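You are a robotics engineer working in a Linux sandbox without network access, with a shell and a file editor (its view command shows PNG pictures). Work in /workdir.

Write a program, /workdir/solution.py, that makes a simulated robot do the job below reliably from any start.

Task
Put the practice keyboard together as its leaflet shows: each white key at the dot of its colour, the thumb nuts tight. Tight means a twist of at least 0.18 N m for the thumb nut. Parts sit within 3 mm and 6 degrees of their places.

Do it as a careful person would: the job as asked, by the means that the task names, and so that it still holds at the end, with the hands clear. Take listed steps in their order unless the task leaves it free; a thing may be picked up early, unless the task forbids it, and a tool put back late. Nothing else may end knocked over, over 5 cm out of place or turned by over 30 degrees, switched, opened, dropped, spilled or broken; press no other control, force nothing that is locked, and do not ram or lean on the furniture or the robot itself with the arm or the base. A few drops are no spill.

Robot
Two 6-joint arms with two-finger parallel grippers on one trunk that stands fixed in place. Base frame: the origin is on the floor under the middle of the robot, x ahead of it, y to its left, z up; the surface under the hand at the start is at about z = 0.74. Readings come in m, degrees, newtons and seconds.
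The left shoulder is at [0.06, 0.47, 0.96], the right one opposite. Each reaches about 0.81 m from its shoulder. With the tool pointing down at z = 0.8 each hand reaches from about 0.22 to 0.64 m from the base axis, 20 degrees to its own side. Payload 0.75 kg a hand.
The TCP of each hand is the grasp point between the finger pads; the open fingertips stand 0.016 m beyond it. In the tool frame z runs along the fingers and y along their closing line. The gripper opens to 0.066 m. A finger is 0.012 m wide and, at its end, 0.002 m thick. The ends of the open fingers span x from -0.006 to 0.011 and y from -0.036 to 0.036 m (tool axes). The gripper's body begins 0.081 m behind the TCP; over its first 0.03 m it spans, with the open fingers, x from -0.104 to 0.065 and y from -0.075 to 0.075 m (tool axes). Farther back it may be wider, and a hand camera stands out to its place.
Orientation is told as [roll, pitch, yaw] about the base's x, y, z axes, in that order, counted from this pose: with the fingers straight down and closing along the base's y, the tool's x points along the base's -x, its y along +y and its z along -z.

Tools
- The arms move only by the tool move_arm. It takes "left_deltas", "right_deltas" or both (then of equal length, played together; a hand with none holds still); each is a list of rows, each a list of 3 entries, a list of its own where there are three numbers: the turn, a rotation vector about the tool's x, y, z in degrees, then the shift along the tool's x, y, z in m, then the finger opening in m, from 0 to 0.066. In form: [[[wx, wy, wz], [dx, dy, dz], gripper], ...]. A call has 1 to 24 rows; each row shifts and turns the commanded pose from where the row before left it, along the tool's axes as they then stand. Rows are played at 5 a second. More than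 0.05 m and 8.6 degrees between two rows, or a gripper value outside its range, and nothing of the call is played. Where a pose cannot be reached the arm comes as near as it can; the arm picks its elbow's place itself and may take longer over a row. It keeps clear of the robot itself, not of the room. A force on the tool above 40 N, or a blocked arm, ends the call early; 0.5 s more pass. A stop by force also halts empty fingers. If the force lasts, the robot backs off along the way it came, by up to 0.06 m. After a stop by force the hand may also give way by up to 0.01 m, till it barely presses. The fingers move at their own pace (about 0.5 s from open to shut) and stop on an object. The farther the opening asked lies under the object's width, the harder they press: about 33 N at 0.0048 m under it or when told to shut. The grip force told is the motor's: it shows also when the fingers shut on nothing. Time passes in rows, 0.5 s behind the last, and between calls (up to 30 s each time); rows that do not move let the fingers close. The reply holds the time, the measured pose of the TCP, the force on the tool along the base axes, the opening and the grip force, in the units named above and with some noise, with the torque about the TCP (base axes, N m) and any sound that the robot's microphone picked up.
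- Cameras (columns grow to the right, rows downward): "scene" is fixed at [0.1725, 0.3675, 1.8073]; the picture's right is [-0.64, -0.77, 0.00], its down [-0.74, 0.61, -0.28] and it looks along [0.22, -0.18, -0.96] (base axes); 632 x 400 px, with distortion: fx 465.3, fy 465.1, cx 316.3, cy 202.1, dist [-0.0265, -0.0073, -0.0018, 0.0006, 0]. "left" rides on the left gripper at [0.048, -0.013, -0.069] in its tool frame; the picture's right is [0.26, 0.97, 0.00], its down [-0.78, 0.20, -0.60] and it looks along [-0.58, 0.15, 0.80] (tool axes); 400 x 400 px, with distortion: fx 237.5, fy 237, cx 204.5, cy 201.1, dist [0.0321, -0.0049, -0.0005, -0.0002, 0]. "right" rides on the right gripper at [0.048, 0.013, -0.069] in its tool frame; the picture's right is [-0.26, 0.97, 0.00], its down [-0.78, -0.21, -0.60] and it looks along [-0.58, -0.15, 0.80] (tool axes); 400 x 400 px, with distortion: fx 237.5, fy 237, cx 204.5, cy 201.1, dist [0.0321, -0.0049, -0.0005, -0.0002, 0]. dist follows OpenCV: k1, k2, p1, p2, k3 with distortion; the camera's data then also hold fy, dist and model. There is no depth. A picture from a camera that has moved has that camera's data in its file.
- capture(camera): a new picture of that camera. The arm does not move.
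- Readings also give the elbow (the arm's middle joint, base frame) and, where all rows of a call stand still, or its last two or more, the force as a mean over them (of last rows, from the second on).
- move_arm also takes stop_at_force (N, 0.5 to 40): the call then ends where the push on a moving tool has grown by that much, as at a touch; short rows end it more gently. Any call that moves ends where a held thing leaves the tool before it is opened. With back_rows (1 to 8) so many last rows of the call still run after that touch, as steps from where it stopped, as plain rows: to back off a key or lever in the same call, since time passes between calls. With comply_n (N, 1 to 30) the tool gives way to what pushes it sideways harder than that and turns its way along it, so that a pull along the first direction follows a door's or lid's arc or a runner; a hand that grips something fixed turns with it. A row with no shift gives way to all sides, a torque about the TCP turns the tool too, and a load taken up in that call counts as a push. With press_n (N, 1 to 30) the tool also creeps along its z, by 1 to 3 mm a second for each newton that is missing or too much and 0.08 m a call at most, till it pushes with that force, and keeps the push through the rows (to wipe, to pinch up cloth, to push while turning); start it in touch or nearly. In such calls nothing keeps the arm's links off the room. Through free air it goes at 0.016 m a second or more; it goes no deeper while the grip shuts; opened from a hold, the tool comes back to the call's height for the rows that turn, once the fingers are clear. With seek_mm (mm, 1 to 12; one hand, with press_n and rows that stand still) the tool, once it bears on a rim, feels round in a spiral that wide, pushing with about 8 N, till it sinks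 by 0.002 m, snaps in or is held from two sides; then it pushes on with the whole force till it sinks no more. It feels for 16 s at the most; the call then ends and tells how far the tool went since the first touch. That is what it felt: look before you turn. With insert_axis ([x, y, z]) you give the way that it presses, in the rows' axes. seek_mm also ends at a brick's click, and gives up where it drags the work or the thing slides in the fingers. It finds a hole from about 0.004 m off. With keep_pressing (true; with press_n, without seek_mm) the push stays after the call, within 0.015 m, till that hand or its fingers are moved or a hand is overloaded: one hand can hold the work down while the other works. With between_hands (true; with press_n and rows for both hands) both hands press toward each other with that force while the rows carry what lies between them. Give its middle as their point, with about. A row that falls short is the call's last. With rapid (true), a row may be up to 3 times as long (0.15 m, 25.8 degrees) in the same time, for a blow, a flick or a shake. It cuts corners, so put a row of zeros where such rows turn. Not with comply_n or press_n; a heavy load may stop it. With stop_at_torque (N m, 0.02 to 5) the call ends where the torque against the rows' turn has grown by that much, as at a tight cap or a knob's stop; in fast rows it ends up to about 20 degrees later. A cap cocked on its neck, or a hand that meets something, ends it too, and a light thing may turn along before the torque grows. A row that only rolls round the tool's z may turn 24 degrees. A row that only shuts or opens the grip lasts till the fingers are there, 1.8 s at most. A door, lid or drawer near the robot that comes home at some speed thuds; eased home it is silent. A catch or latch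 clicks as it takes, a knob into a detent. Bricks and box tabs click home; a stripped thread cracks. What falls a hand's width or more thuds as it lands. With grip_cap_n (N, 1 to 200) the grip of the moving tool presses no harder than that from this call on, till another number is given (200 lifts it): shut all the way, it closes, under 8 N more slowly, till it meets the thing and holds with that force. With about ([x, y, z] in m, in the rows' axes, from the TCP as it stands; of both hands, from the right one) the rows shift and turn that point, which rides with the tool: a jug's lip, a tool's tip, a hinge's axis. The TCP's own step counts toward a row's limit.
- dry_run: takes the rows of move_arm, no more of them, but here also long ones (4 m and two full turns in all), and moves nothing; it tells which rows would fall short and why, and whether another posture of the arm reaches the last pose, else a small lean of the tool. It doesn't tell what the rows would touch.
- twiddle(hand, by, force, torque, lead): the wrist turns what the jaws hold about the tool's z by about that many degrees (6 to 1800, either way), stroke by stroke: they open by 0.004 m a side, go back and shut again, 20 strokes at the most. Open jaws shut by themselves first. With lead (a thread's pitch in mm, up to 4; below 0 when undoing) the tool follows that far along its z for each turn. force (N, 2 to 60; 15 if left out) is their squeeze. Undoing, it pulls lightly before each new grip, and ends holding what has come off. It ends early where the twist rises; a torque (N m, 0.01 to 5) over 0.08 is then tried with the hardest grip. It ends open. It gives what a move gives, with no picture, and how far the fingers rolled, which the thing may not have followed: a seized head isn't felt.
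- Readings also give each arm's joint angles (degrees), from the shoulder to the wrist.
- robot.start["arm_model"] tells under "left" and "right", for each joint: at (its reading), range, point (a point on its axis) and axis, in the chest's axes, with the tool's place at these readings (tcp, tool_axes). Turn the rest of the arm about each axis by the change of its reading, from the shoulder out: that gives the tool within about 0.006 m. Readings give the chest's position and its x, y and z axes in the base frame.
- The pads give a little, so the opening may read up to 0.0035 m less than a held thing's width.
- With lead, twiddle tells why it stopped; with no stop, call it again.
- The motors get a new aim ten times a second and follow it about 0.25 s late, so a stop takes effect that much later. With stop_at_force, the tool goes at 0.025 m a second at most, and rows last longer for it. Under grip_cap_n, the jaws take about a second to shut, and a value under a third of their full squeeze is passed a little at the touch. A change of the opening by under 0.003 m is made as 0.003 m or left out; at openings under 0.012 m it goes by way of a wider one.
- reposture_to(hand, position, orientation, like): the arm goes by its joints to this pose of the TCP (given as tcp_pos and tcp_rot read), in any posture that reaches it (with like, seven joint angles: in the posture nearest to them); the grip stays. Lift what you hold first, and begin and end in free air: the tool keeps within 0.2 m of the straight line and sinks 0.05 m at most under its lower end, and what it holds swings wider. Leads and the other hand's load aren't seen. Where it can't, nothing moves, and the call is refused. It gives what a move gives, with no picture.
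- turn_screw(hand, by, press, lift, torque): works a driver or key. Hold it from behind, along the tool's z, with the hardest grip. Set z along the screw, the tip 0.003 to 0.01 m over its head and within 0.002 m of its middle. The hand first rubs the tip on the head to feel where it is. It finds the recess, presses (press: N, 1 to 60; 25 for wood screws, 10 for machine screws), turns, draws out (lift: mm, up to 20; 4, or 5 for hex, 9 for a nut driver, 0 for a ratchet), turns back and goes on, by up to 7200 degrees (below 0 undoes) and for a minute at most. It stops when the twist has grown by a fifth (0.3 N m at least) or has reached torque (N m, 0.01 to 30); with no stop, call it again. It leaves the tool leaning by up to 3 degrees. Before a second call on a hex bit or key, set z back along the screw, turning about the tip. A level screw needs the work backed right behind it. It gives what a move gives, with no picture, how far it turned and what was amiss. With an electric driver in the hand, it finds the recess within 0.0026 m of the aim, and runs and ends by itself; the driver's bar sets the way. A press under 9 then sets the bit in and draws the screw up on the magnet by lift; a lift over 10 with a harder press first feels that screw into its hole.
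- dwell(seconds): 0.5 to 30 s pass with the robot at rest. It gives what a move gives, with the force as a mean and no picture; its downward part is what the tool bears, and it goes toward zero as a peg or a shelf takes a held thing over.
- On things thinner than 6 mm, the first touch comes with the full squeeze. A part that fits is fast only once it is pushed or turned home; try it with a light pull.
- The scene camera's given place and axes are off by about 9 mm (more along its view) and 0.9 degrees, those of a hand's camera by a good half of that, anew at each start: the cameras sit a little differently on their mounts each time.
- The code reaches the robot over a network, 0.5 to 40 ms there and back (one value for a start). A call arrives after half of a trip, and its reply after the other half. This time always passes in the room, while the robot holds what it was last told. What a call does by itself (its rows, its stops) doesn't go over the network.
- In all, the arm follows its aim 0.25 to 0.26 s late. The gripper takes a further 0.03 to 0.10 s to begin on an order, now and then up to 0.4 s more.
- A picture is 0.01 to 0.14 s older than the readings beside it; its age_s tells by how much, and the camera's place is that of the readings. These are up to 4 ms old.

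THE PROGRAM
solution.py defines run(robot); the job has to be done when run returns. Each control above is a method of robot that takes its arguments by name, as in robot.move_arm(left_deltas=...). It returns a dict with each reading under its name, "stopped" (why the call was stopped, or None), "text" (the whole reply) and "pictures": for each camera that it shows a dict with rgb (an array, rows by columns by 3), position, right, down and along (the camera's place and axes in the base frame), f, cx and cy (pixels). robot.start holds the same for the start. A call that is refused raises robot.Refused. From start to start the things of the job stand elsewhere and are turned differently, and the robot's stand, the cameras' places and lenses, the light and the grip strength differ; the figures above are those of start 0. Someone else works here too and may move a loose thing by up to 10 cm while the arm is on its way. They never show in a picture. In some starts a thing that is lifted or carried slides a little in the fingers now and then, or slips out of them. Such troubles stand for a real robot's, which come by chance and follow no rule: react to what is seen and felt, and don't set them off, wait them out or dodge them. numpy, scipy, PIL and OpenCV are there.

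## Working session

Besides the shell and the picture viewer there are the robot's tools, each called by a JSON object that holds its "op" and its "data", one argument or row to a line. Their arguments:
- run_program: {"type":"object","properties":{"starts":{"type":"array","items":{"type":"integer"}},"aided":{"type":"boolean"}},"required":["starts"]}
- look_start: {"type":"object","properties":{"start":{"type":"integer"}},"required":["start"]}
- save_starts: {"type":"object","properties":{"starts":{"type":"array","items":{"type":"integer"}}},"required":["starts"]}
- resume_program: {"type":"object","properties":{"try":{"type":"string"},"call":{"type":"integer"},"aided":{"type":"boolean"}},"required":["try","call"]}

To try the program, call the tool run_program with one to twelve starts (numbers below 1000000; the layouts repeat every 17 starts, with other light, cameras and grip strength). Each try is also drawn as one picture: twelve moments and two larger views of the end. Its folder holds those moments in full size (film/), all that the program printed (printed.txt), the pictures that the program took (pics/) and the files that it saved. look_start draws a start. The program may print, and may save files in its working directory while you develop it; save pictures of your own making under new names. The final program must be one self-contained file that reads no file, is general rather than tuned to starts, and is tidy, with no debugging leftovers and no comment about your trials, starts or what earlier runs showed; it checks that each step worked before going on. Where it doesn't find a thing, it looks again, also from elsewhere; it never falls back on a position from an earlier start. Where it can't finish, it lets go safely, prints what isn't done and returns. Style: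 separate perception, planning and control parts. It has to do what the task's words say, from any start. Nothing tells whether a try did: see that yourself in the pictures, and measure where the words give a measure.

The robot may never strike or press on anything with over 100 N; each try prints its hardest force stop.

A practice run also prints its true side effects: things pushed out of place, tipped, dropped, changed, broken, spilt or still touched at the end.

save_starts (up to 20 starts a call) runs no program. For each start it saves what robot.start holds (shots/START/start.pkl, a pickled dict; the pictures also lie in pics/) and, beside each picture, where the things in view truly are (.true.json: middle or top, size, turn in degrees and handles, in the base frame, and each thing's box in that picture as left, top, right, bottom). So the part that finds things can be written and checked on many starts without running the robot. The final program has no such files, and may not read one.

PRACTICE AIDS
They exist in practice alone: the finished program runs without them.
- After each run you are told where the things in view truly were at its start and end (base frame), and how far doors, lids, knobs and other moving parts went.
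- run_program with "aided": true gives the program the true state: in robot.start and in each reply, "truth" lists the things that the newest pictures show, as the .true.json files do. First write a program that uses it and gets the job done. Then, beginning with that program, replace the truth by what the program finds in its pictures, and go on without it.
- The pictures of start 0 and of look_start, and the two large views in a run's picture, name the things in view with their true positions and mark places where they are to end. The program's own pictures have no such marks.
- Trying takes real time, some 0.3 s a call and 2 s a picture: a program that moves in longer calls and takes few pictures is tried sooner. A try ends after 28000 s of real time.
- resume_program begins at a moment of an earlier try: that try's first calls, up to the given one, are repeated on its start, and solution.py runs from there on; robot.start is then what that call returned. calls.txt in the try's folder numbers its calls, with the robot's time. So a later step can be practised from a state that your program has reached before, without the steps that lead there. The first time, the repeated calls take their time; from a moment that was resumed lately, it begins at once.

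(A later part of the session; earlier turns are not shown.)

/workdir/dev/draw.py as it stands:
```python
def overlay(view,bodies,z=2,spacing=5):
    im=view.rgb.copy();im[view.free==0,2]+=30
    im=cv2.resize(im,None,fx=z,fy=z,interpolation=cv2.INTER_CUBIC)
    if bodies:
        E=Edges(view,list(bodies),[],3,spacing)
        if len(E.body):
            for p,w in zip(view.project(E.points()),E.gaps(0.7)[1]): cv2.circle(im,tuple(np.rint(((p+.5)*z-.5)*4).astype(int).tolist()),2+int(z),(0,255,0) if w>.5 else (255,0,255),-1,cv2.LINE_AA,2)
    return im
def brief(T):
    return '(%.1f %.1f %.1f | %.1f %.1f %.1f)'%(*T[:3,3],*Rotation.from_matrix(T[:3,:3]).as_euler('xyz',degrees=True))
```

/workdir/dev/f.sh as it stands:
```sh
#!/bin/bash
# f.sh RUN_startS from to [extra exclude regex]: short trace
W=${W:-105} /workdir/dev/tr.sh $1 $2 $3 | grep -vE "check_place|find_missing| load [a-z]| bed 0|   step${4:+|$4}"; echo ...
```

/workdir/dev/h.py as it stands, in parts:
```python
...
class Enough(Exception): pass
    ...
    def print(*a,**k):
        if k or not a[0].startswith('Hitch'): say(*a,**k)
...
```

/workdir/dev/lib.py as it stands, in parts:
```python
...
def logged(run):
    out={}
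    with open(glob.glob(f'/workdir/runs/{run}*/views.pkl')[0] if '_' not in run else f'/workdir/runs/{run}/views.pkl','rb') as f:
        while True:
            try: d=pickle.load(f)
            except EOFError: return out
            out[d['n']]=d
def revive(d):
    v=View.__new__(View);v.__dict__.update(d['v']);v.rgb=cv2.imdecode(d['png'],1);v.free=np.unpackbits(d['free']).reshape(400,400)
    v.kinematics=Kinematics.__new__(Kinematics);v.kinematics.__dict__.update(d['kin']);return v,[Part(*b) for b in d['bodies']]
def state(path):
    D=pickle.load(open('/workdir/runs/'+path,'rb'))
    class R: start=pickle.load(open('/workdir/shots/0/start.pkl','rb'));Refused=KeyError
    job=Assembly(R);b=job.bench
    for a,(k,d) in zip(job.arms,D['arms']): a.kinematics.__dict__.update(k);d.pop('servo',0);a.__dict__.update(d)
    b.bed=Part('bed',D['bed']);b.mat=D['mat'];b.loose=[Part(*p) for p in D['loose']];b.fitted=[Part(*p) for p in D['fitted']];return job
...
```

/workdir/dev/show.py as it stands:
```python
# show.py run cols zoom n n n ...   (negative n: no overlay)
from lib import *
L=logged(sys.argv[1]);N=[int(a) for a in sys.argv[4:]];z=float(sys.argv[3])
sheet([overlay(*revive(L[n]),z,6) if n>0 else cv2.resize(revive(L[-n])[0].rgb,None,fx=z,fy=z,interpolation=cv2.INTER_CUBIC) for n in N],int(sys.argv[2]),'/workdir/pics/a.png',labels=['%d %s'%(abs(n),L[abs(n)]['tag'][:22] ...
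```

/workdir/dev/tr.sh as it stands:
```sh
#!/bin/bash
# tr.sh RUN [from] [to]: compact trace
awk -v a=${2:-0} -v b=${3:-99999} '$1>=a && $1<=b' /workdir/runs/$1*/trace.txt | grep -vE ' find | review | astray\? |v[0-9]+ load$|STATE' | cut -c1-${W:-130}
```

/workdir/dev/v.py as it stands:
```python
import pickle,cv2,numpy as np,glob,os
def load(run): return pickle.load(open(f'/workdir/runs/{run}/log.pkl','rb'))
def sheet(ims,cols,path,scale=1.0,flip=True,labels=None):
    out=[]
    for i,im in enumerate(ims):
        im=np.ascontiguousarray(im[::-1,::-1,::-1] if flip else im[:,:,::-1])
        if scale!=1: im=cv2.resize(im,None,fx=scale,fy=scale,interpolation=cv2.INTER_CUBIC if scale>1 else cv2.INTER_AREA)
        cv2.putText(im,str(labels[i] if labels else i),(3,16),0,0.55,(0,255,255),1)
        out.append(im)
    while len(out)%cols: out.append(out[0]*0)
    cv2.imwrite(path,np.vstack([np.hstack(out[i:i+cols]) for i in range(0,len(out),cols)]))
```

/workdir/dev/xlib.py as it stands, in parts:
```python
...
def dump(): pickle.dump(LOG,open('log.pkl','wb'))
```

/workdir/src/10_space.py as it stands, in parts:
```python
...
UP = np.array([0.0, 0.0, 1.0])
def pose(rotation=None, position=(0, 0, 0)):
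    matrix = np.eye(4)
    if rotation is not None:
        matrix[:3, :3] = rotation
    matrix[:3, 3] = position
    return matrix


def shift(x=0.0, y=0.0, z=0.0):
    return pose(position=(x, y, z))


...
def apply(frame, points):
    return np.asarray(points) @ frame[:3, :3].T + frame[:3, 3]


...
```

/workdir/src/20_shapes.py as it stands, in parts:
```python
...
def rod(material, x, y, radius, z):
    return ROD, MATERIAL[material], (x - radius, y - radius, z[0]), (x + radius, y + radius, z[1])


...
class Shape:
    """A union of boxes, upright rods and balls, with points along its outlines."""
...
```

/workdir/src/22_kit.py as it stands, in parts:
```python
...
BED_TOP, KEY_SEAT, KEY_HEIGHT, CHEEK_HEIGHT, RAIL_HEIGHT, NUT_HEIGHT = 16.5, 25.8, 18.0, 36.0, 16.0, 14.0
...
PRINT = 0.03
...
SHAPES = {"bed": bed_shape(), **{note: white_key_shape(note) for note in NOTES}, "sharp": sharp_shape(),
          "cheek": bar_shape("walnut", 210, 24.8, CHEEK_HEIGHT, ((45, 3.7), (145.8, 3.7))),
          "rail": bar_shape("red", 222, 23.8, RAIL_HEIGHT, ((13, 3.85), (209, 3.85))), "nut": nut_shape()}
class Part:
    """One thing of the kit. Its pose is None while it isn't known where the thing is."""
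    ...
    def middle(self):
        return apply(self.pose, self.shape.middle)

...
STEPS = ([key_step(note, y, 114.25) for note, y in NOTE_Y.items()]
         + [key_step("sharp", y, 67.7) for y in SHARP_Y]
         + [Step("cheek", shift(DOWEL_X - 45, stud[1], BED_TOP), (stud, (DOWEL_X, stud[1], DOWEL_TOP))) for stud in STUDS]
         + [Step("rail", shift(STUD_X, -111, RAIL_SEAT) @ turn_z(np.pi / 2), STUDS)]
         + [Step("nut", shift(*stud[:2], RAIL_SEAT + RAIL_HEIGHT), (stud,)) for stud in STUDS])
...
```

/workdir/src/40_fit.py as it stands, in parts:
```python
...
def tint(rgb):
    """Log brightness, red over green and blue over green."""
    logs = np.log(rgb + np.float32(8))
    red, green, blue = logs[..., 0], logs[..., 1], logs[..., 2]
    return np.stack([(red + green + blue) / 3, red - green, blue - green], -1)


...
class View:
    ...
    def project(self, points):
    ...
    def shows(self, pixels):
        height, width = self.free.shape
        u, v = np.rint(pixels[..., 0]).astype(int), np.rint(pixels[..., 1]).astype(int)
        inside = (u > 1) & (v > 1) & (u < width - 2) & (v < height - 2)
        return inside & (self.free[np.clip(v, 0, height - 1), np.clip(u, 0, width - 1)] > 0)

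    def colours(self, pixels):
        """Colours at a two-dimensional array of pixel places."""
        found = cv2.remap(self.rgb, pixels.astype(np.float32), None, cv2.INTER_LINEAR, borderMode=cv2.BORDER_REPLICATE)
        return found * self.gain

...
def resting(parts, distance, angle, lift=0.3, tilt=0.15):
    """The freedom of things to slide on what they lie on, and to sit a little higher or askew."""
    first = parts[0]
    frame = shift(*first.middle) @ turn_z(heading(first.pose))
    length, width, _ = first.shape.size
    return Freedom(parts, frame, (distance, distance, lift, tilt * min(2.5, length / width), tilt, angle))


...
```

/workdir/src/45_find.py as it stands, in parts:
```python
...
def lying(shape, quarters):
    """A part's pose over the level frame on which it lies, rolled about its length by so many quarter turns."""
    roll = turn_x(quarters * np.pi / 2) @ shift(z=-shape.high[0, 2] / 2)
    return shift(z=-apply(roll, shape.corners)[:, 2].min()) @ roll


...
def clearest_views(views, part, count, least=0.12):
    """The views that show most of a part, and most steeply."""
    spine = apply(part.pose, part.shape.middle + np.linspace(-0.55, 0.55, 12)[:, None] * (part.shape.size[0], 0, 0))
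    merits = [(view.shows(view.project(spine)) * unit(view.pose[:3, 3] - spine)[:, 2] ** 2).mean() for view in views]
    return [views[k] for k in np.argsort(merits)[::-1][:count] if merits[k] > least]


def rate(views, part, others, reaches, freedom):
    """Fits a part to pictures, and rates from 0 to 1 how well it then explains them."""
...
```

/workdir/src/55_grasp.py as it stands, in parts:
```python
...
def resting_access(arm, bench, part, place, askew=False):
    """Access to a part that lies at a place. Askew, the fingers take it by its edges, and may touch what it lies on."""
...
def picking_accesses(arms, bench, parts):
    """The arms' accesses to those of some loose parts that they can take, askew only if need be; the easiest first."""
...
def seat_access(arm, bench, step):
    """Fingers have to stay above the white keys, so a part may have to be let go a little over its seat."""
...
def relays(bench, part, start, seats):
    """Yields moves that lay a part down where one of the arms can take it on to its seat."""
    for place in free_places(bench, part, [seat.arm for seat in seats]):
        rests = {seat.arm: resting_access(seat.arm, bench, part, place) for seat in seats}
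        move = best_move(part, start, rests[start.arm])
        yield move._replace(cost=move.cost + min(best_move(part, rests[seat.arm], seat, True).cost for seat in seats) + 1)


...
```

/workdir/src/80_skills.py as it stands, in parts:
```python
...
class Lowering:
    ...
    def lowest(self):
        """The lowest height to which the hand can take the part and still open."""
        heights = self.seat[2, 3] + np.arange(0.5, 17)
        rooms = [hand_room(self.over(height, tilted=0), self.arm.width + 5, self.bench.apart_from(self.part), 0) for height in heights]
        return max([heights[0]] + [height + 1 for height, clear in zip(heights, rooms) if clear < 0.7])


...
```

View /workdir/pics/a.png

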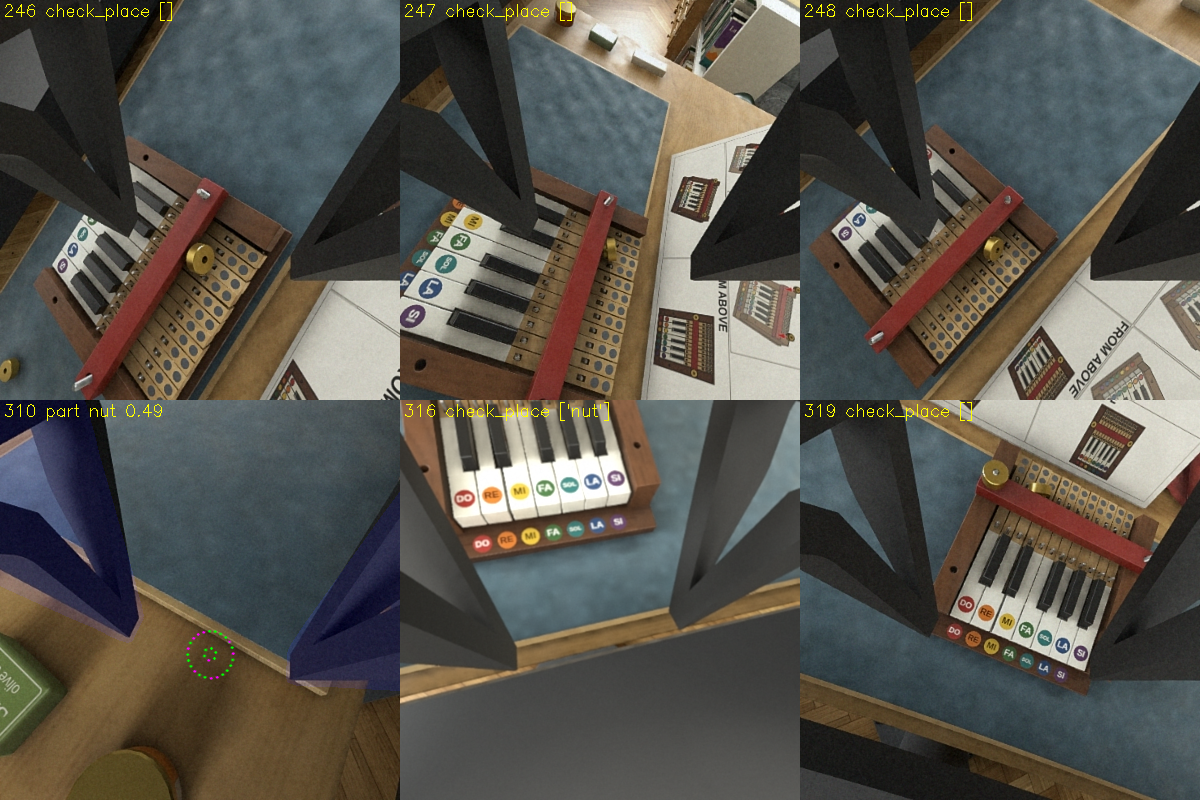

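```bash
cd /workdir; sed -n 1,100p src/45_find.py | grep -v "^$"; sed -n 148,290p src/45_find.py | grep -v "^$"
```

```text
# ======================================================================
# Perception: finding the kit's things in pictures
# ======================================================================
# Patches (material, span in x, span in y) by which each kind of thing shows from above; "-" marks an absent material.
MARKS = {
    "bed": [[("felt", (-70, -50), (-76, 76)), ("felt", (97, 109), (-76, 76)), ("walnut", (-38, 0), (-90, 90)),
             ("walnut", (-96, -82), (-100, 100)), ("walnut", (-74, -58), (91, 104)),
             ("walnut", (-74, -58), (-104, -91)), ("-walnut", (-150, -134), (-100, 100))]],
    "key": [[("white", (70, 101), (-3, 3)), ("white", (30, 70), (-3, 3)), ("maple", (109, 140), (-3, 3)),
             ("maple", (140, 188), (-3, 3)), ("-white", (58, 100), (12, 15)), ("-white", (58, 100), (-15, -12))],
            [("white", (28, 40), (-4, 4)), ("white", (3, 28), (-4, 4)), ("maple", (50, 120), (-3, 3)),
             ("maple", (120, 205), (-3, 3)), ("-white", (5, 40), (17, 21)), ("-white", (5, 40), (-21, -17))]],
    "sharp": [[("black", (32, 52), (-3, 3)), ("black", (6, 32), (-3, 3)), ("maple", (64, 95), (-3, 3)),
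               ("maple", (95, 150), (-3, 3)), ("-white", (-20, -5), (-3, 3))]],
    "cheek": [[("walnut", (70, 140), (-9, 9)), ("walnut", (3, 70), (-9, 9)), ("walnut", (140, 207), (-9, 9)),
               ("-walnut", (-24, -12), (-9, 9)), ("-walnut", (222, 234), (-9, 9))]],
    "rail": [[("red", (74, 148), (-8, 8)), ("red", (3, 74), (-8, 8)), ("red", (148, 219), (-8, 8)),
              ("-red", (3, 219), (21, 25)), ("-red", (3, 219), (-25, -21))]],
    "nut": [[("brass", (-8, 8), (-8, 8)), ("-white", (-16, 16), (-16, 16)), ("-brass", (20, 26), (-16, 16)),
             ("-brass", (-26, -20), (-16, 16))]],
}
SURFACES = ("anything", "mat", "walnut", "maple", "white", "black", "felt", "red", "brass")
LIKELY, SURE, LOCKED = {"key": 0.47, "sharp": 0.5, "cheek": 0.6, "rail": 0.5, "nut": 0.57}, 0.68, 0.7
def surface_odds(view):
    """For each pixel, how likely it shows each of SURFACES."""
    tints = tint(cv2.GaussianBlur(view.rgb * view.gain, (0, 0), 0.8))
    odds = [(1 + tint_misfit(tints, np.array(material), np.array(0.15)) / 8) ** -5.5 / float(TINT_SPREAD[material].prod())
            for material in map(MATERIAL.get, SURFACES)]
    return np.stack(odds, 2) / sum(odds)[:, :, None]
class TopView:
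    """Pictures laid on a level plane: for each of SURFACES, how likely each cell shows it."""
    CELL, CORNER, CELLS = 2.0, np.array([120.0, -720.0]), (330, 760)
    def __init__(self, views, height, known=()):
        self.height = height
        cells = np.indices(self.CELLS).transpose(1, 2, 0) * self.CELL + self.CORNER
        points = np.dstack([cells, np.full(self.CELLS, height)])
        total, self.seen = np.zeros(self.CELLS + (len(SURFACES),), np.float32), np.zeros(self.CELLS, np.float32)
        for view in views:
            free = view.free.copy()
            for part in known:
                for low, high in zip(part.shape.low, part.shape.high):
                    view.blank(free, apply(part.pose, list(itertools.product(*zip(low, high)))), 1)
            pixels = view.project(points).astype(np.float32)
            steepness = np.maximum(unit(view.pose[:3, 3] - points)[..., 2] - 0.3, 0)
            weight = (cv2.remap(free, pixels, None, cv2.INTER_NEAREST) * steepness ** 8).astype(np.float32)
            total += weight[..., None] * cv2.remap(surface_odds(view), pixels, None, cv2.INTER_NEAREST)
            self.seen += weight
        self.odds = dict(zip(SURFACES, (total / (self.seen[..., None] + 1e-12)).transpose(2, 0, 1).copy()))
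        self.seen = self.seen > 1e-10
    def read(self, layer, places):
        cells = ((places - self.CORNER) / self.CELL).astype(np.float32)
        return cv2.remap(layer, cells[..., 1], cells[..., 0], cv2.INTER_LINEAR)
    def match(self, marks, count, prior=lambda places: np.ones(len(places))):
        """The level frames at which these marks fit best, with their scores."""
        material, x, y = marks[0]
        anchor = np.array([sum(x), sum(y), 0]) / 2
        reach = np.mean([min(x[0] for _, x, _ in marks), max(x[1] for _, x, _ in marks)])
        strength = cv2.blur(self.odds[material], (3, 3))
        seeds = np.argwhere((strength > 0.35) & (np.indices(self.CELLS).sum(0) % 2 == 0)) * self.CELL + self.CORNER
        seeds = seeds[prior(seeds) > 0]
        layers = {name: np.where(self.seen, self.odds[name.strip("-")], np.float32(0.25)) for name, _, _ in marks}
        found = []
        for angle in np.arange(0, 360, 4) * DEG:
            turn = turn_z(angle) @ shift(*-anchor)
            places = seeds[::1 + len(seeds) // 8000]
            score = prior(places + apply(turn, (reach, 0, 0))[:2]) ** len(marks)
            places, score = places[score > 0], score[score > 0]
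            for name, x, y in marks[::-1]:
                if len(places):
                    probes = apply(turn, box_skin((x, y, (0, 0)), 3 + max(x[1] - x[0], y[1] - y[0]) / 12))[:, :2]
                    share = self.read(layers[name], places[:, None] + probes).mean(1)
                    share = 1 - share if name[0] == "-" else share
                    places, score = places[share > 0.15], (score * share)[share > 0.15]
            found += [(score[k] ** (1 / len(marks)), shift(*places[k]) @ turn) for k in np.argsort(-score)[:300]]
        best = []
        found.sort(key=lambda entry: -entry[0])
        while found and len(best) < count and found[0][0] > 0.4:
            best.append(found[0])
            apart = inverse(found[0][1] @ shift(*anchor)) @ np.array([frame for _, frame in found]) @ shift(*anchor)
            same = (np.abs(apart[:, 0, 3]) < 45) & (np.abs(apart[:, 1, 3]) < 11) & (apart[:, 0, 0] > 0.9)
            same |= np.hypot(apart[:, 0, 3], apart[:, 1, 3]) < 13
            found = [entry for entry, drop in zip(found, same) if not drop]
        return best
def pooled(supports):
    count = sum(support.count for support in supports)
    return Support(sum(support.share * support.count for support in supports) / max(count, 1), count, 1.0)
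def colour_agreement(views, part, others):
    """How well the pictures' colours suit a part at its pose, from 0 to 1. Each of its materials counts alike."""
    shape, ring = part.shape, np.array([(math.cos(k * np.pi / 4), math.sin(k * np.pi / 4)) for k in range(8)])
    probes = []
    for low, high, material in zip(shape.low, shape.high, shape.material):
        across = 0.5 + ring * (0.1 if material == MATERIAL["hole"] else 0.38)
        probes += [low + (high - low) * (*place, z) for place in across for z in (0, 0.5, 1)]
    sums = np.zeros((2, len(MATERIAL)))
    for view in views:
        pixels = view.project(apply(part.pose, probes))
        _, shade, body, solid, face, material = first_hits(view, [part] + list(others), pixels)
        score = 1 / (1 + (tint_misfit(tint(view.colours(pixels[None])[0]), material, shade) / 7) ** 2)
        facing = np.abs((view.rays(pixels) * part.pose[:3, face].T).sum(1))
        weight = view.shows(pixels) * (body == 0) * (solid == np.arange(len(probes)) // 24) * np.interp(facing, (0.2, 0.7), (0, 1))
        sums += [np.bincount(material, values, len(MATERIAL)) for values in (weight * score, weight)]
    scores, weights = sums / np.maximum(sums[1], 8 * len(views))
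    return scores.sum() / max(weights.sum(), 1e-9)
def white_surroundings(views, key, others):
    """The share of white round a key's head: much of it means that the head is only a piece of some larger white thing."""
    around_head = box_skin([*zip(key.shape.low[0] - 5, key.shape.high[0] + 5)], 5)
    found = []
    for view in views:
        pixels = view.project(apply(key.pose, around_head))
        beside = np.all([first_hits(view, [key] + others, pixels + aside)[2] < 0 for aside in ((2, 2), (2, -2), (-2, 2), (-2, -2))], 0)
        misfit = tint_misfit(tint(view.colours(pixels[None])[0]), np.array(MATERIAL["white"]), np.array(0.0))
        found += list(misfit[beside & view.shows(pixels)] < 7)
    return np.mean(found or [0.0])
def lying(shape, quarters):
    """A part's pose over the level frame on which it lies, rolled about its length by so many quarter turns."""
    roll = turn_x(quarters * np.pi / 2) @ shift(z=-shape.high[0, 2] / 2)
    return shift(z=-apply(roll, shape.corners)[:, 2].min()) @ roll
def end_for_end(shape):
    return shift(shape.middle[0]) @ turn_z(np.pi) @ shift(-shape.middle[0])
def clearest_views(views, part, count, least=0.12):
    """The views that show most of a part, and most steeply."""
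    spine = apply(part.pose, part.shape.middle + np.linspace(-0.55, 0.55, 12)[:, None] * (part.shape.size[0], 0, 0))
    merits = [(view.shows(view.project(spine)) * unit(view.pose[:3, 3] - spine)[:, 2] ** 2).mean() for view in views]
    return [views[k] for k in np.argsort(merits)[::-1][:count] if merits[k] > least]
def rate(views, part, others, reaches, freedom):
    """Fits a part to pictures, and rates from 0 to 1 how well it then explains them."""
    places = [view.pose for view in views]
    near = [other for other in others if np.linalg.norm(other.middle - part.middle) < 190]
    freedoms = [freedom] + [Freedom([view], view.pose, (0.7, 0.7, 0.7, 0.15, 0.15, 0.15)) for view in views]
    support = fit_edges(views, [part], freedoms, near, reaches, spacing=3 if part.kind == "nut" else 6)[part]
    rating = support.rating * math.sqrt(colour_agreement(views, part, near))
    if part.kind == "key":
        rating *= 1 - white_surroundings(views, part, near)
    for view, place in zip(views, places):
        view.pose = place
    return rating * (1.0 if part.pose[2, 2] > 0.8 else 0.93)
def rate_along(views, part, others):
    """Fits and rates a lying part; where that leaves a doubt, also from farther along its length."""
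    start, rated = part.pose, []
    for along, reaches, doubt in [(0, (6, 3), 3), (0, (12, 6, 3), 12)] + [(along, (6, 3), 3) for along in (6, -6, 12, -12)]:
        part.pose = start @ shift(along)
        rated.append((rate(views, part, others, reaches, resting([part], doubt, doubt / 2, lift=1.2, tilt=0.3)), part.pose))
        if rated[-1][0] > SURE:
            break
    rating, part.pose = max(rated, key=lambda entry: entry[0])
    return rating
def rate_aloft(view, part, tool):
    """Fits and rates a part that the other hand, at a tool pose, holds up; where that leaves a doubt, also from beside it."""
    start, rated = part.pose, []
    for along, aside in itertools.product((0, 6, -6), (0, 4, -4, 8, -8)):
        part.pose = start @ shift(along, aside)
        rated.append((rate([view], part, [], (8, 5, 3), Freedom([part], tool, (3, 3, 3, 0.8, 2, 0.8))), part.pose))
        if rated[-1][0] > SURE:
            break
    rating, part.pose = max(rated, key=lambda entry: entry[0])
    return rating
def identify(views, names, frame, others):
    """Which of these like things lies at a level frame, and how: flat, on another of its sides or propped up. (rating, part)"""
    sample = Part("re" if names[0] in NOTES and len(names) > 1 else names[0], frame)
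    views, rated, middle = clearest_views(views, sample, 3), [(0.0, None)], shift(*sample.shape.middle)
    sides = {"nut": (2,), "cheek": (1,), "rail": (1,)}.get(sample.kind, (1, -1, 2))
    level = [shift(y=aside) for aside in (0, 4, -4)] + [lying(sample.shape, quarters) for quarters in sides]
    propped = [shift(z=4) @ middle @ turn_x(roll * DEG) @ inverse(middle) for roll in (0, 18, -18)]
    for start, flat in [(start, True) for start in level] + [(start, False) for start in propped] if views else ():
        part = Part(sample.name, frame @ start)
        if rate(views, part, others, (9, 5), resting([part], 15, 6, *((1.5, 0.1) if flat else (9, 4)))) < 0.25:
            continue
        turns = [np.eye(4)] + [end_for_end(part.shape)] * (part.kind == "cheek")
        variants = [Part(name, part.pose @ turn) for name in names for turn in turns]
        variants.sort(key=lambda variant: -colour_agreement(views, variant, []))
        for variant in variants[:3 if quarter_turns(start) else 1]:
            if flat:
                lowered = Part(variant.name, shift(z=frame[2, 3] - variant.lowest) @ variant.pose)
                rated.append((rate(views, lowered, others, (5, 3), resting([lowered], 8, 4)), lowered))
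            freedom = resting([variant], 8, 4, *((3, 0.6) if flat else (6, 3)))
            rated.append((rate(views, variant, others, (5, 3), freedom) - 0.04, variant))
        if max(rating for rating, _ in rated) > SURE:
            break
    rating, part = max(rated, key=lambda entry: entry[0])
    return rate_along(views, part, others) if 0.3 < rating < SURE else rating, part
def overlap(part, other):
    """Whether two things would fill the same room."""
    spine = part.shape.middle * (1, 0, 0.7) + np.linspace(-0.45, 0.45, 20)[:, None] * (part.shape.size[0], 0, 0)
    return (other.shape.gaps(apply(inverse(other.pose) @ part.pose, spine)) < 1.5).mean() > 0.2
def find_parts(views, bench):
    """Adds to the bench those of its missing parts that the views show lying on the mat or the table."""
    top = TopView(views, bench.level + 16, bench.things) if bench.missing() else None
    for kind in ("key", "sharp", "cheek", "rail", "nut"):
        def wanted():
            return [name for name in bench.missing() if Part(name).kind == kind]
        matches = [match for marks in MARKS[kind] if wanted() for match in top.match(marks, 2 * len(wanted()) + 3, bench.on_offer)]
        doubtful = []
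        for _, frame in sorted(matches, key=lambda match: -match[0]):
            if wanted():
                frame = shift(z=bench.floor(Part(wanted()[0], frame).middle)) @ frame
                if not any(overlap(Part(wanted()[0], frame), other) for other in bench.things):
                    rating, part = identify(views, list(dict.fromkeys(wanted())), frame, bench.things)
                    trace("find", kind, round(_, 2), round(rating, 2), part and part.name, part and brief(part.pose @ shift(*part.shape.middle)))
                    if rating > SURE:
                        bench.admit(part)
                    elif rating > LIKELY[kind]:
                        doubtful.append((rating, part))
        for _, part in sorted(doubtful, key=lambda entry: -entry[0]):
            bench.admit(part)
```

```bash
cd /workdir; cat runs/03[34]_start*/trace.txt | grep " find nut" | awk '$6>0.5 {x=substr($8,2); t=(x<225||$10<753)?"off":"on"; print t, int($6*20)/20}' | sort | uniq -c | tr '\n' ';'; echo; grep -n "class Support\|Support =" -A8 src/40_fit.py | head -30; W=110 dev/f.sh 034_start204 1140 1320 "check_bed|stray\?|holes| ! |turn|stroke| nut 0" | head -30; W=110 dev/f.sh 034_start211 545 730 "check_bed|stray\?|holes| ! |turn|stroke| nut 0\... all" | head -30
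```

```text
     28 off 0.5;     31 off 0.55;      1 off 0.6;      1 off 0.65;      1 on 0.5;      3 on 0.55;      5 on 0.6;     28 on 0.65;     19 on 0.7;     15 on 0.75;     14 on 0.8;
311:class Support(collections.namedtuple("Support", "share count crosswise")):
312-    """The share of a body's visible outline that was found, its number of points, and the share of those across the body."""
313-
314-    @property
315-    def rating(self):
316-        return self.share * self.count / (self.count + 4) * min(1.0, 0.3 + self.crosswise)
317-
318-
319-def fit_edges(views, bodies, freedoms, others=(), reaches=(8, 3), spacing=5.0):
1142 2055s HITCH fit no hand can get at the nut
1152 2068s stray 0.0 nut None
1168 2090s stray 0.0 nut None
1181 2116s stray 0.0 nut None
1198 2144s stray 0.38 nut (502.2 299.5 757.5 | 92.0 29.8 178.6)
1204 2169s stray 0.52 nut (502.0 306.1 764.6 | 154.6 -66.8 156.6)
1204 2169s HITCH fit no hand can get at the nut
1212 2196s stray 0.44 nut (498.8 305.9 763.3 | 159.3 66.9 -124.9)
1218 2219s stray 0.0 nut None
1224 2231s stray 0.38 nut (327.9 208.3 772.2 | 24.0 -10.0 -174.5)
1230 2256s stray 0.48 nut (327.8 214.9 770.1 | -3.3 3.3 33.7)
1246 2290s stray 0.33 nut (504.3 298.6 751.4 | 162.5 61.0 -61.6)
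1252 2315s stray 0.42 nut (500.2 303.7 764.2 | -172.9 55.2 -87.8)
1265 2350s stray 0.0 nut None
1282 2378s stray 0.38 nut (500.8 299.1 758.6 | 94.2 29.1 178.0)
1288 2404s stray 0.58 nut (501.3 308.0 763.1 | 90.1 -62.4 -164.7)
1288 2404s STEP nut nut left False False 1.6 (7.6 4.0 21.1 | -180.0 47.1 27.6)
1290 2423s HITCH fit the nut is not where it was
1299 2439s stray 0.0 nut None
1305 2452s stray 0.29 nut (319.6 203.4 776.7 | -135.3 3.0 122.7)
1311 2471s stray 0.26 nut (325.7 215.1 770.6 | 170.3 4.2 66.5)
...
548 910s release 0.5 [ 0.3  0.1 -0.1]
555 919s seated [[0.85, 0.68]] 0.85 (0.2 0.2 -0.6 | 0.3 -0.1 0.0)
555 919s v218 seated
555 919s HITCH fit no hand can get at the nut
565 941s STEP nut nut right True False 9.6 (-8.3 0.0 14.0 | 180.0 -43.0 -0.0)
568 954s v224 part nut 0.79
571 959s gripped 24.6 [-1.4 -0.3 -0.6] 32.8
609 1019s STEP nut nut right True False 10.9 (-8.3 0.0 14.0 | 180.0 -43.0 -0.0)
611 1028s v254 part nut 0.79
614 1033s gripped 24.400000000000002 [-0.6 -0.2  0. ] 32.6
617 1035s HITCH fit the right arm did not get through
639 1081s STEP nut nut right True False 11.9 (-8.3 0.0 14.0 | 180.0 -43.0 -0.0)
641 1090s v262 part nut 0.79
644 1094s gripped 24.400000000000002 [-0.2 -0.3  0.6] 33.1
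683 1154s STEP nut nut right True False 12.9 (-8.3 0.0 14.0 | 180.0 -43.0 -0.0)
685 1162s v292 part nut 0.79
688 1167s gripped 24.1 [-0.8 -0.5 -0.2] 33.4
691 1169s HITCH fit the right arm did not get through
713 1216s STEP nut nut right True False 13.9 (-8.3 0.0 14.0 | 180.0 -43.0 -0.0)
715 1225s v300 part nut 0.80
718 1230s gripped 24.400000000000002 [-0.  -0.4  0.4] 32.5
721 1232s HITCH fit the right arm did not get through
...
```

```bash
cd /workdir; W=120 dev/f.sh 034_start211 571 590 "check_bed|stray\?| ! " | head -8;  W=110 dev/f.sh 034_start211 722 800 "check_bed|stray\?|holes| ! |turn|stroke| nut 0\... all" | head -12; W=110 dev/f.sh 034_start204 1311 1420 "check_bed|stray\?|holes| ! |turn|stroke| nut 0\... all" | head -24; cd dev; cat > a_.py <<'EOF'
from lib import *
J=state('034_start211/state_565.pkl');b=J.bench;st=STEPS[15]
print([brief(p.pose) for p in b.loose],brief(b.bed.pose),b.mat.round().tolist())
for a in J.arms:
    print(a.side,'seat',seat_access(a,b,st).costs.round(1))
    for p in b.loose: print('  rest',resting_access(a,b,p,p.pose).costs.round(1))
seats=[seat_access(a,b,st) for a in J.arms];starts=picking_accesses(J.arms,b,b.loose)
print([(round(m.cost,1),m.goal[:2,3].round().tolist()) for m in itertools.islice(relays(b,*starts[0],seats),12)])
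J=state('034_start211/state_555.pkl');print([brief(p.pose) for p in J.bench.loose])
EOF
python3 a_.py; cd ..; grep -E " v[0-9]+ (part|check_place)" runs/034_start204/trace.txt | awk '$1>1195' | cut -c1-40 | tr '\n' ';'
```

```text
571 959s gripped 24.6 [-1.4 -0.3 -0.6] 32.8
580 976s   holes [[-0.9, -0.6, 10.3]] [-13.7, -14.9, 1.3]
581 976s   holes [[-0.9, -0.7, 10.1]] [-13.7, -14.9, 1.3]
582 976s   holes [[-0.7, -0.5, 10.4]] [-13.7, -14.9, 1.3]
583 976s   holes [[-0.5, -0.2, 10.5]] [-13.7, -14.9, 1.3]
584 976s   holes [[-0.5, -0.1, 10.2]] [-13.7, -14.9, 1.3]
585 976s   holes [[-0.5, -0.1, 10.2]] [-13.7, -14.9, 1.3]
586 976s   holes [[-0.6, -0.4, 10.1]] [-13.7, -14.9, 1.3]
743 1278s STEP nut nut right True False 14.9 (-8.3 0.0 14.0 | 180.0 -43.0 -0.0)
745 1287s v308 part nut 0.80
748 1292s gripped 24.400000000000002 [ 0.1 -0.8  0.8] 33.9
769 1320s SCREW left (-3.0 0.0 18.5 | 180.0 0.0 -0.0) 320 136
...
1311 2471s stray 0.26 nut (325.7 215.1 770.6 | 170.3 4.2 66.5)
1327 2503s stray 0.4 nut (505.0 288.3 741.6 | 39.0 -8.4 68.7)
1333 2524s stray 0.38 nut (502.9 303.3 765.8 | -172.1 52.8 -61.0)
1347 2562s stray 0.0 nut None
1364 2590s stray 0.37 nut (501.3 299.7 758.6 | 90.0 29.4 174.0)
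1370 2616s stray 0.5 nut (500.0 309.9 757.7 | -16.9 33.3 52.7)
1370 2616s STEP nut nut left True False 2.1 (-4.5 0.0 17.8 | 180.0 -10.0 -0.0)
1373 2636s v494 part nut 0.62
1376 2641s gripped 24.5 [-0.8  0.1 -0.1] 27.2
1392 2664s SCREW left (-3.0 0.0 18.5 | 180.0 0.0 -0.0) 512 328
...
['(409.6 -225.6 748.7 | 0.0 -0.0 0.5)', '(351.4 -205.2 749.1 | 0.0 -0.0 89.5)'] (445.8 19.8 748.8 | 0.0 -0.0 -9.3) [[328.0, -402.0], [664.0, -410.0], [685.0, 455.0], [348.0, 463.0]]
left seat [4.1 0.6 0.5 0.5 0.5 0.5 0.5 0.5 0.5]
  rest [inf inf inf inf inf inf inf inf inf]
  rest [inf inf inf inf inf inf inf inf inf]
right seat [inf inf inf inf inf 6.8 inf inf 7.4]
  rest [0.4 0.5 0.7 0.8 0.8 0.8 0.7 0.9 0.9]
  rest [0.4 0.4 0.5 0.6 0.6 0.6 0.6 0.7 0.7]
[(np.float64(11.6), [378.0, -132.0]), (np.float64(11.6), [407.0, -132.0]), (np.float64(11.5), [378.0, -162.0]), (np.float64(11.7), [437.0, -142.0]), (np.float64(11.6), [407.0, -162.0]), (np.float64(inf), [615.0, -3.0]), (np.float64(11.7), [467.0, -142.0]), (np.float64(inf), [397.0, 185.0]), (np.float64(inf), [605.0, -33.0]), (np.float64(inf), [615.0, 27.0]), (np.float64(11.6), [447.0, -172.0]), (np.float64(inf), [437.0, 175.0])]
['(408.8 -225.7 748.8 | 0.0 -0.0 0.6)', '(351.0 -205.6 748.8 | -0.0 -0.0 89.4)']
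1204 2169s v411 check_place [];1212 2196s v415 check_place ['nut'];1218 2219s v418 check_place ['nut'];1224 2231s v421 check_place ['nut'];1230 2256s v424 check_place ['nut'];1252 2315s v435 check_place ['nut'];1288 2404s v452 check_place [];1290 2423s v455 part nut 0.30;1299 2439s v457 check_place ['nut'];1305 2452s v460 check_place ['nut'];1311 2471s v463 check_place ['nut'];1333 2524s v474 check_place ['nut'];1370 2616s v491 check_place [];1373 2636s v494 part nut 0.62;
```

```bash
cd /workdir
python3 dev/show.py 034_start204 4 0.8 -411 -412 -455 -494; W=120 dev/f.sh 034_start215 760 1145 "check_bed|stray\?|holes|turn| nut 0\... all" | awk '{$2="";print}' | cut -c1-90 | head -60 | tr '\n' ';'
```

```text
761  v261 part nut 0.85;764  gripped 24.2 [-0.5 1.3 1.3] 32.9;768  ! move_arm stopped in row 6 (right hand): the held thing left the tool; the commanded;768  HITCH fit the right arm did not get through;781  STEP nut nut right False False 4.7 (-6.6 0.0 16.3 | 180.0 -26.0 -0.0);783  v268 part nut 0.56;788  gripped 24.8 [ 0.3 1.3 -2. ] 33.0;805  STEP nut nut right True False 2.4 (-4.5 0.0 17.8 | 180.0 -10.0 -0.0);807  v275 part nut 0.74;810  gripped 24.8 [-1.3 -0.7 0.9] 33.1;847  STEP nut nut right True False 2.4 (-6.6 0.0 16.3 | 180.0 -26.0 -0.0);849  v305 part nut 0.78;852  gripped 24.5 [ 1.1 -0.4 -0.6] 33.5;868  SCREW right (-0.1 0.0 19.0 | 180.0 18.0 0.0) 312 136;880  stroke -0.01 gap 0.71;888  stroke 0.02 gap -2.85;897  stroke 0.04 gap -3.13;905  stroke 0.06 gap -3.45;913  stroke 0.05 gap -3.85;921  stroke 0.02 gap -3.64;929  stroke 0.04 gap -3.56;937  stroke 0.06 gap -3.71;945  stroke 0.0 gap -3.74;953  stroke 0.04 gap -3.72;961  stroke 0.02 gap -3.7;969  stroke 0.02 gap -3.85;969  HITCH tighten the nut does not go down tight;975  SCREW right (-0.1 0.0 19.0 | 180.0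 18.0 0.0) 312 136;987  stroke -0.01 gap -3.76;995  stroke 0.01 gap -3.55;1003  stroke 0.04 gap -3.37;1011  stroke 0.01 gap -3.75;1019  stroke 0.07 gap -3.63;1027  stroke 0.07 gap -3.87;1035  stroke 0.02 gap -3.69;1035  HITCH tighten the nut does not go down tight;1041  SCREW right (-0.1 0.0 19.0 | 180.0 18.0 0.0) 312 136;1053  stroke -0.01 gap -3.51;1061  stroke 0.03 gap -3.65;1069  stroke 0.03 gap -3.39;1071  HITCH tighten the fingers do not get down to the nut;1077  SCREW right (-0.1 0.0 19.0 | 180.0 18.0 0.0) 312 136;1090  stroke 0.03 gap -3.21;1098  stroke -0.0 gap -3.51;1106  stroke 0.03 gap -3.36;1117  stroke 0.0 gap -3.67;1125  stroke 0.02 gap -3.45;1133  stroke 0.04 gap -3.45;1141  stroke 0.07 gap -3.38;1141  HITCH tighten the nut does not go down tight;1145  TIME LIMIT;1145  END real 5703 cpu 225;... ;
```

View /workdir/pics/a.png

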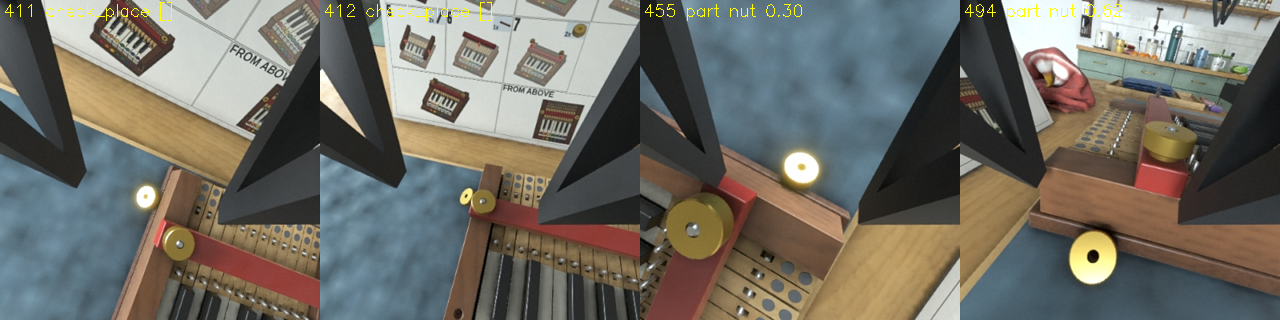

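```bash
cd /workdir; grep -E " v[0-9]+ " runs/034_start215/trace.txt | awk '$1>765 && $1<900' | cut -d' ' -f1,3-5 | cut -c1-22| tr '\n' ';' | cut -c1-900; python3 dev/show.py 034_start215 4 0.8 -261 -268 -275 -305 -306 -318 -319 -322; grep -E "holes|HITCH" runs/034_start215/trace.txt | awk '$1>810 && $1<870' | cut -c1-60
```

```text
767 v263 load;774 v264 check_bed Tru;781 v265 check_place [;783 v268 part nut;789 v269 load;791 v270 load;793 v271 load;805 v272 check_place [;807 v275 part nut;811 v276 load;813 v277 load;816 v278 load;816 v279 bed 0.74;818 v280 load;818 v281 bed 0.76;819 v282 load;819 v283 bed 0.77;820 v284 load;820 v285 bed 0.77;821 v286 load;821 v287 bed 0.77;822 v288 load;822 v289 bed 0.77;823 v290 load;823 v291 bed 0.75;824 v292 load;824 v293 bed 0.76;825 v294 load;825 v295 bed 0.76;826 v296 load;826 v297 bed 0.77;827 v298 load;827 v299 bed 0.77;832 v300 check_bed Tru;835 v301 load;847 v302 check_place [;849 v305 part nut;853 v306 load;855 v307 load;858 v308 load;858 v309 bed 0.82;860 v310 load;860 v311 bed 0.78;862 v312 load;862 v313 bed 0.71;864 v314 load;864 v315 bed 0.75;870 v316 nut 0.45;880 v317 nut 0.46;888 v318 nut 0.76;897 v319 nut 0.73;
818 1423s   holes [[0.7, 0.4, 9.3]] [17.4, 16.8, -0.5]
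819 1423s   holes [[1.2, 0.9, 9.0]] [17.4, 16.8, -0.5]
820 1423s   holes [[1.4, 0.7, 9.3]] [17.4, 16.8, -0.5]
821 1423s   holes [[1.4, 0.8, 9.4]] [17.4, 16.8, -0.5]
822 1423s   holes [[1.5, 1.1, 9.6]] [17.4, 16.8, -0.5]
823 1423s   holes [[1.4, 1.0, 9.8]] [17.4, 16.8, -0.5]
824 1423s   holes [[1.3, 1.0, 9.8]] [17.4, 16.8, -0.5]
825 1423s   holes [[1.4, 1.1, 9.9]] [17.4, 16.8, -0.5]
826 1423s   holes [[1.5, 1.0, 10.1]] [17.4, 16.8, -0.5]
827 1423s   holes [[1.5, 1.2, 10.2]] [17.4, 16.8, -0.5]
827 1423s HITCH fit the nut does not find its pin
860 1486s   holes [[1.4, 0.2, 8.7]] [1.7, 1.1, 3.3]
862 1489s   holes [[0.1, 2.0, -5.9]] [2.3, 2.9, 3.6]
864 1491s   holes [[-0.2, 2.0, -8.8]] [-9.0, -8.8, 0.9]
```

View /workdir/pics/a.png

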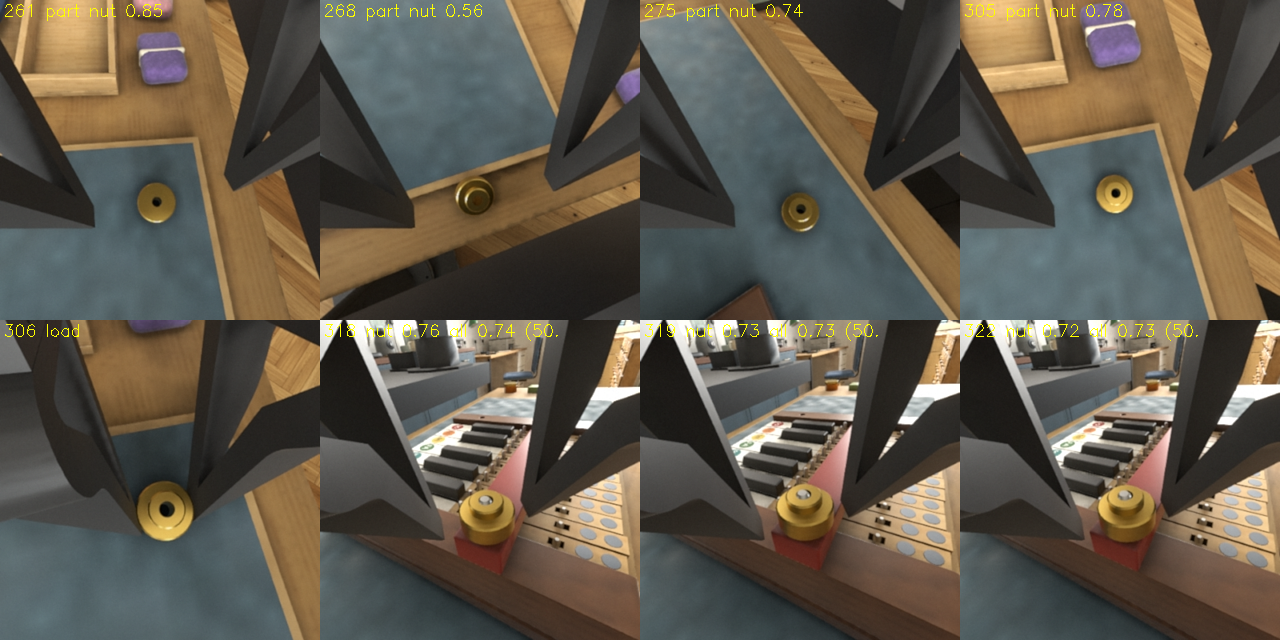

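```bash
cd /workdir
cat src/15_looks.py | grep -v "^$" | tail -14; grep -n "def colours" -A5 src/40_fit.py; cd dev; cat > n1.py <<'EOF'
from lib import *
import pickle
out=[]
for d in sorted(glob.glob('/workdir/runs/03[34]_start*')):
    run=d.split('/')[-1];L=logged(run)
    for n,r in L.items():
        t=r['tag']
        if t.startswith('part nut') or (t.startswith('check_place') and any(b[0]=='nut' for b in r['bodies'])):
            v,bs=revive(r)
            for b in bs:
                if b.name=='nut' and clearest_views([v],b,1,0.4): out.append((run,n,r,b.pose))
pickle.dump(out,open('/tmp/nuts.pkl','wb'));print(len(out))
EOF
python3 n1.py; cat > n2.py <<'EOF'
from lib import *
L=logged('034_start215')
for ns in ((272,273,274,275),(302,303,304,305)):
  for c,rc,k in [(3.4,8,10.6),(4,8,10),(5,8,10),(6,8,10),(6,7.5,10),(6,8.5,10),(7,8,10),(6,8,9)]:
    H=c+k
    SHAPES['nut']=Shape([rod("brass",0,0,13,(c+.7,H-.7)),rod("brass",0,0,12.3,(c,H)),rod("brass",0,0,rc,(0,c)),rod("bore",0,0,3.35,(-PRINT,H+PRINT))])
    V=[revive(L[n])[0] for n in ns];p=revive(L[ns[-1]])[1][0]
    q=Part('nut',shift(*p.pose[:2,3],749.5)@lying(SHAPES['nut'],2))
    r=rate(V,q,[],(6,3,2),resting([q],4,4,lift=4,tilt=.3));print(c,rc,k,round(r,3),q.lowest.round(1),end=' | ')
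  print()
print(state('034_start215/state_805.pkl').bench.level)
EOF
python3 n2.py
```

```text
    "red": (4.55, 0.72, -0.04, 0.35, 0.20, 0.08),
    "brass": (4.65, 0.16, -0.78, 0.40, 0.09, 0.20),
    "lead": (4.76, -0.03, 0.03, 0.30, 0.07, 0.09),
    "do": (4.65, 0.85, -0.03, 0.30, 0.20, 0.09),
    "re": (4.85, 0.50, -0.62, 0.30, 0.11, 0.18),
    "mi": (4.98, 0.16, -0.90, 0.30, 0.08, 0.25),
    "fa": (4.58, -0.48, -0.42, 0.30, 0.15, 0.13),
    "sol": (4.66, -0.70, 0.01, 0.30, 0.20, 0.08),
    "la": (4.56, -0.36, 0.48, 0.30, 0.12, 0.15),
    "si": (4.62, 0.33, 0.50, 0.30, 0.12, 0.15),
}
MATERIAL = {name: index for index, name in enumerate(LOOKS)}
BOX, ROD, BALL = range(3)
SHINY = (MATERIAL["steel"], MATERIAL["brass"])
69:    def colours(self, pixels):
70-        """Colours at a two-dimensional array of pixel places."""
71-        found = cv2.remap(self.rgb, pixels.astype(np.float32), None, cv2.INTER_LINEAR, borderMode=cv2.BORDER_REPLICATE)
72-        return found * self.gain
73-
74-    def blank(self, mask, points, border):
272
3.4 8 10.6 0.731 747.8 | 4 8 10 0.735 748.6 | 5 8 10 0.732 748.6 | 6 8 10 0.726 748.3 | 6 7.5 10 0.726 748.2 | 6 8.5 10 0.724 748.2 | 7 8 10 0.713 747.9 | 6 8 9 0.73 749.3 | 
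3.4 8 10.6 0.716 747.8 | 4 8 10 0.721 748.3 | 5 8 10 0.722 748.1 | 6 8 10 0.717 748.1 | 6 7.5 10 0.716 748.1 | 6 8.5 10 0.716 748.0 | 7 8 10 0.71 747.9 | 6 8 9 0.724 749.0 | 
748.8236768301128
```

```bash
cd /workdir; grep -n "^def tint" -A7 src/*.py | cut -d- -f3- | head -24; cd dev; cat > n3.py <<'EOF'
from lib import *
import pickle
N=pickle.load(open('/tmp/nuts.pkl','rb'))
RING=np.array([(math.cos(a),math.sin(a),0) for a in np.arange(24)*np.pi/12])
def measures(v,nut):
    px=v.project(apply(nut.pose,(RING[:,None]*np.arange(5.2,11,0.7)[:,None]+UP*NUT_HEIGHT).reshape(-1,3))).reshape(24,-1,2)
    b=tint(v.colours(px))[...,0];ok=v.shows(px.reshape(-1,2)).reshape(24,-1).all(1)
    step=np.ptp(b,axis=1)[ok]
    hull=cv2.convexHull(np.float32(v.project(apply(nut.pose,np.vstack([13*RING+UP*z for z in (4,13.5)])))))[:,0];c=hull.mean(0)
    t=tint(v.colours(c+(hull-c)[:,None]*np.array([.7,.8,.9,1.2])[:,None]));ok=v.shows(c+(hull-c)*1.2)
    con=np.linalg.norm(t[:,:3]-t[:,3:],axis=2).max(1)[ok>0]
    return (np.median(step) if len(step)>8 else -1),(np.median(con) if len(con)>6 else -1)
R=[]
for run,n,r,p in N:
    v,_=revive(r);nut=Part('nut',p);s,c=measures(v,nut)
    cls='over' if run=='034_start215' and 265<=n<=305 and nut.middle[0]<900 and not (n<265) else 'phantom' if nut.middle[0]<200 or (run=='034_start214' and n>298) else 'tilt' if p[2,2]<.95 else 'up'
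    R.append((cls,r['tag'][:4],s,c,run[-3:],n))
for cls in ('up','over','phantom','tilt'):
  for t in ('part','chec'):
    X=[r for r in R if r[0]==cls and r[1]==t and r[2]>=0 and r[3]>=0]
    if X: print(cls,t,len(X),'step',np.percentile([x[2] for x in X],[0,10,50,90,97,100]).round(2),'contrast',np.percentile([x[3] for x in X],[0,3,10,50,90,100]).round(2))
print([(r[4],r[5],round(float(r[2]),2)) for r in R if r[0]=='up' and r[2]>0.1])
print([(r[4],r[5],round(float(r[3]),2)) for r in R if r[0]=='up' and 0<=r[3]<0.5])
print([(r[5],round(float(r[2]),2),round(float(r[3]),2)) for r in R if r[0]=='over'])
EOF
python3 n3.py
```

```text
src/40_fit.py:9:def tint(rgb):
    """Log brightness, red over green and blue over green."""
    logs = np.log(rgb + np.float32(8))
    red, green, blue = logs[..., 0], logs[..., 1], logs[..., 2]
    return np.stack([(red + green + blue) / 3, red - green, blue - green], -1)


def expected_tint(material, shade):

src/40_fit.py:23:def tint_misfit(tints, material, shade):
    """How far tints are from a material's, in squared spreads. Glare and over-exposure wash a colour out."""
    mean, spread = (np.float32(value) for value in expected_tint(material, shade))
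    excess = tints[..., :1] - mean[..., :1]
    chroma = tints[..., 1:] - mean[..., 1:] * np.exp(-np.maximum(excess, 0))
    return (excess[..., 0] / spread[..., 0]) ** 2 + ((chroma / spread[..., 1:]) ** 2).sum(-1)


up part 60 step [0.02 0.03 0.04 0.08 0.09 0.52] contrast [0.39 0.83 0.86 0.9  0.96 1.03]
up chec 164 step [0.02 0.03 0.05 0.07 0.3  0.49] contrast [0.59 0.69 0.77 0.86 0.94 1.05]
over part 3 step [0.26 0.27 0.33 0.65 0.71 0.73] contrast [0.92 0.92 0.92 0.92 0.95 0.96]
over chec 9 step [0.2  0.2  0.27 0.68 0.7  0.71] contrast [0.76 0.76 0.77 0.8  0.91 0.92]
phantom part 2 step [0.14 0.15 0.17 0.2  0.2  0.2 ] contrast [0.13 0.14 0.16 0.29 0.41 0.45]
phantom chec 1 step [0.23 0.23 0.23 0.23 0.23 0.23] contrast [0.23 0.23 0.23 0.23 0.23 0.23]
tilt part 4 step [0.02 0.03 0.06 0.18 0.22 0.23] contrast [0.77 0.77 0.77 0.78 1.15 1.3 ]
tilt chec 29 step [0.01 0.04 0.13 0.34 0.73 0.94] contrast [0.43 0.45 0.56 0.7  0.85 0.99]
[('204', 298, 0.31), ('204', 299, 0.49), ('204', 300, 0.34), ('204', 301, 0.34), ('204', 302, 0.37), ('204', 303, 0.29), ('204', 304, 0.52), ('209', 63, 0.1), ('216', 242, 0.11), ('220', 254, 0.1)]
[('216', 279, 0.39)]
[(265, 0.67, 0.8), (266, 0.71, 0.91), (267, 0.61, 0.76), (268, 0.73, 0.92), (272, 0.26, 0.85), (273, 0.26, 0.81), (274, 0.29, 0.77), (275, 0.33, 0.92), (302, 0.2, 0.92), (303, 0.27, 0.8), (304, 0.21, 0.78), (305, 0.26, 0.96)]
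```

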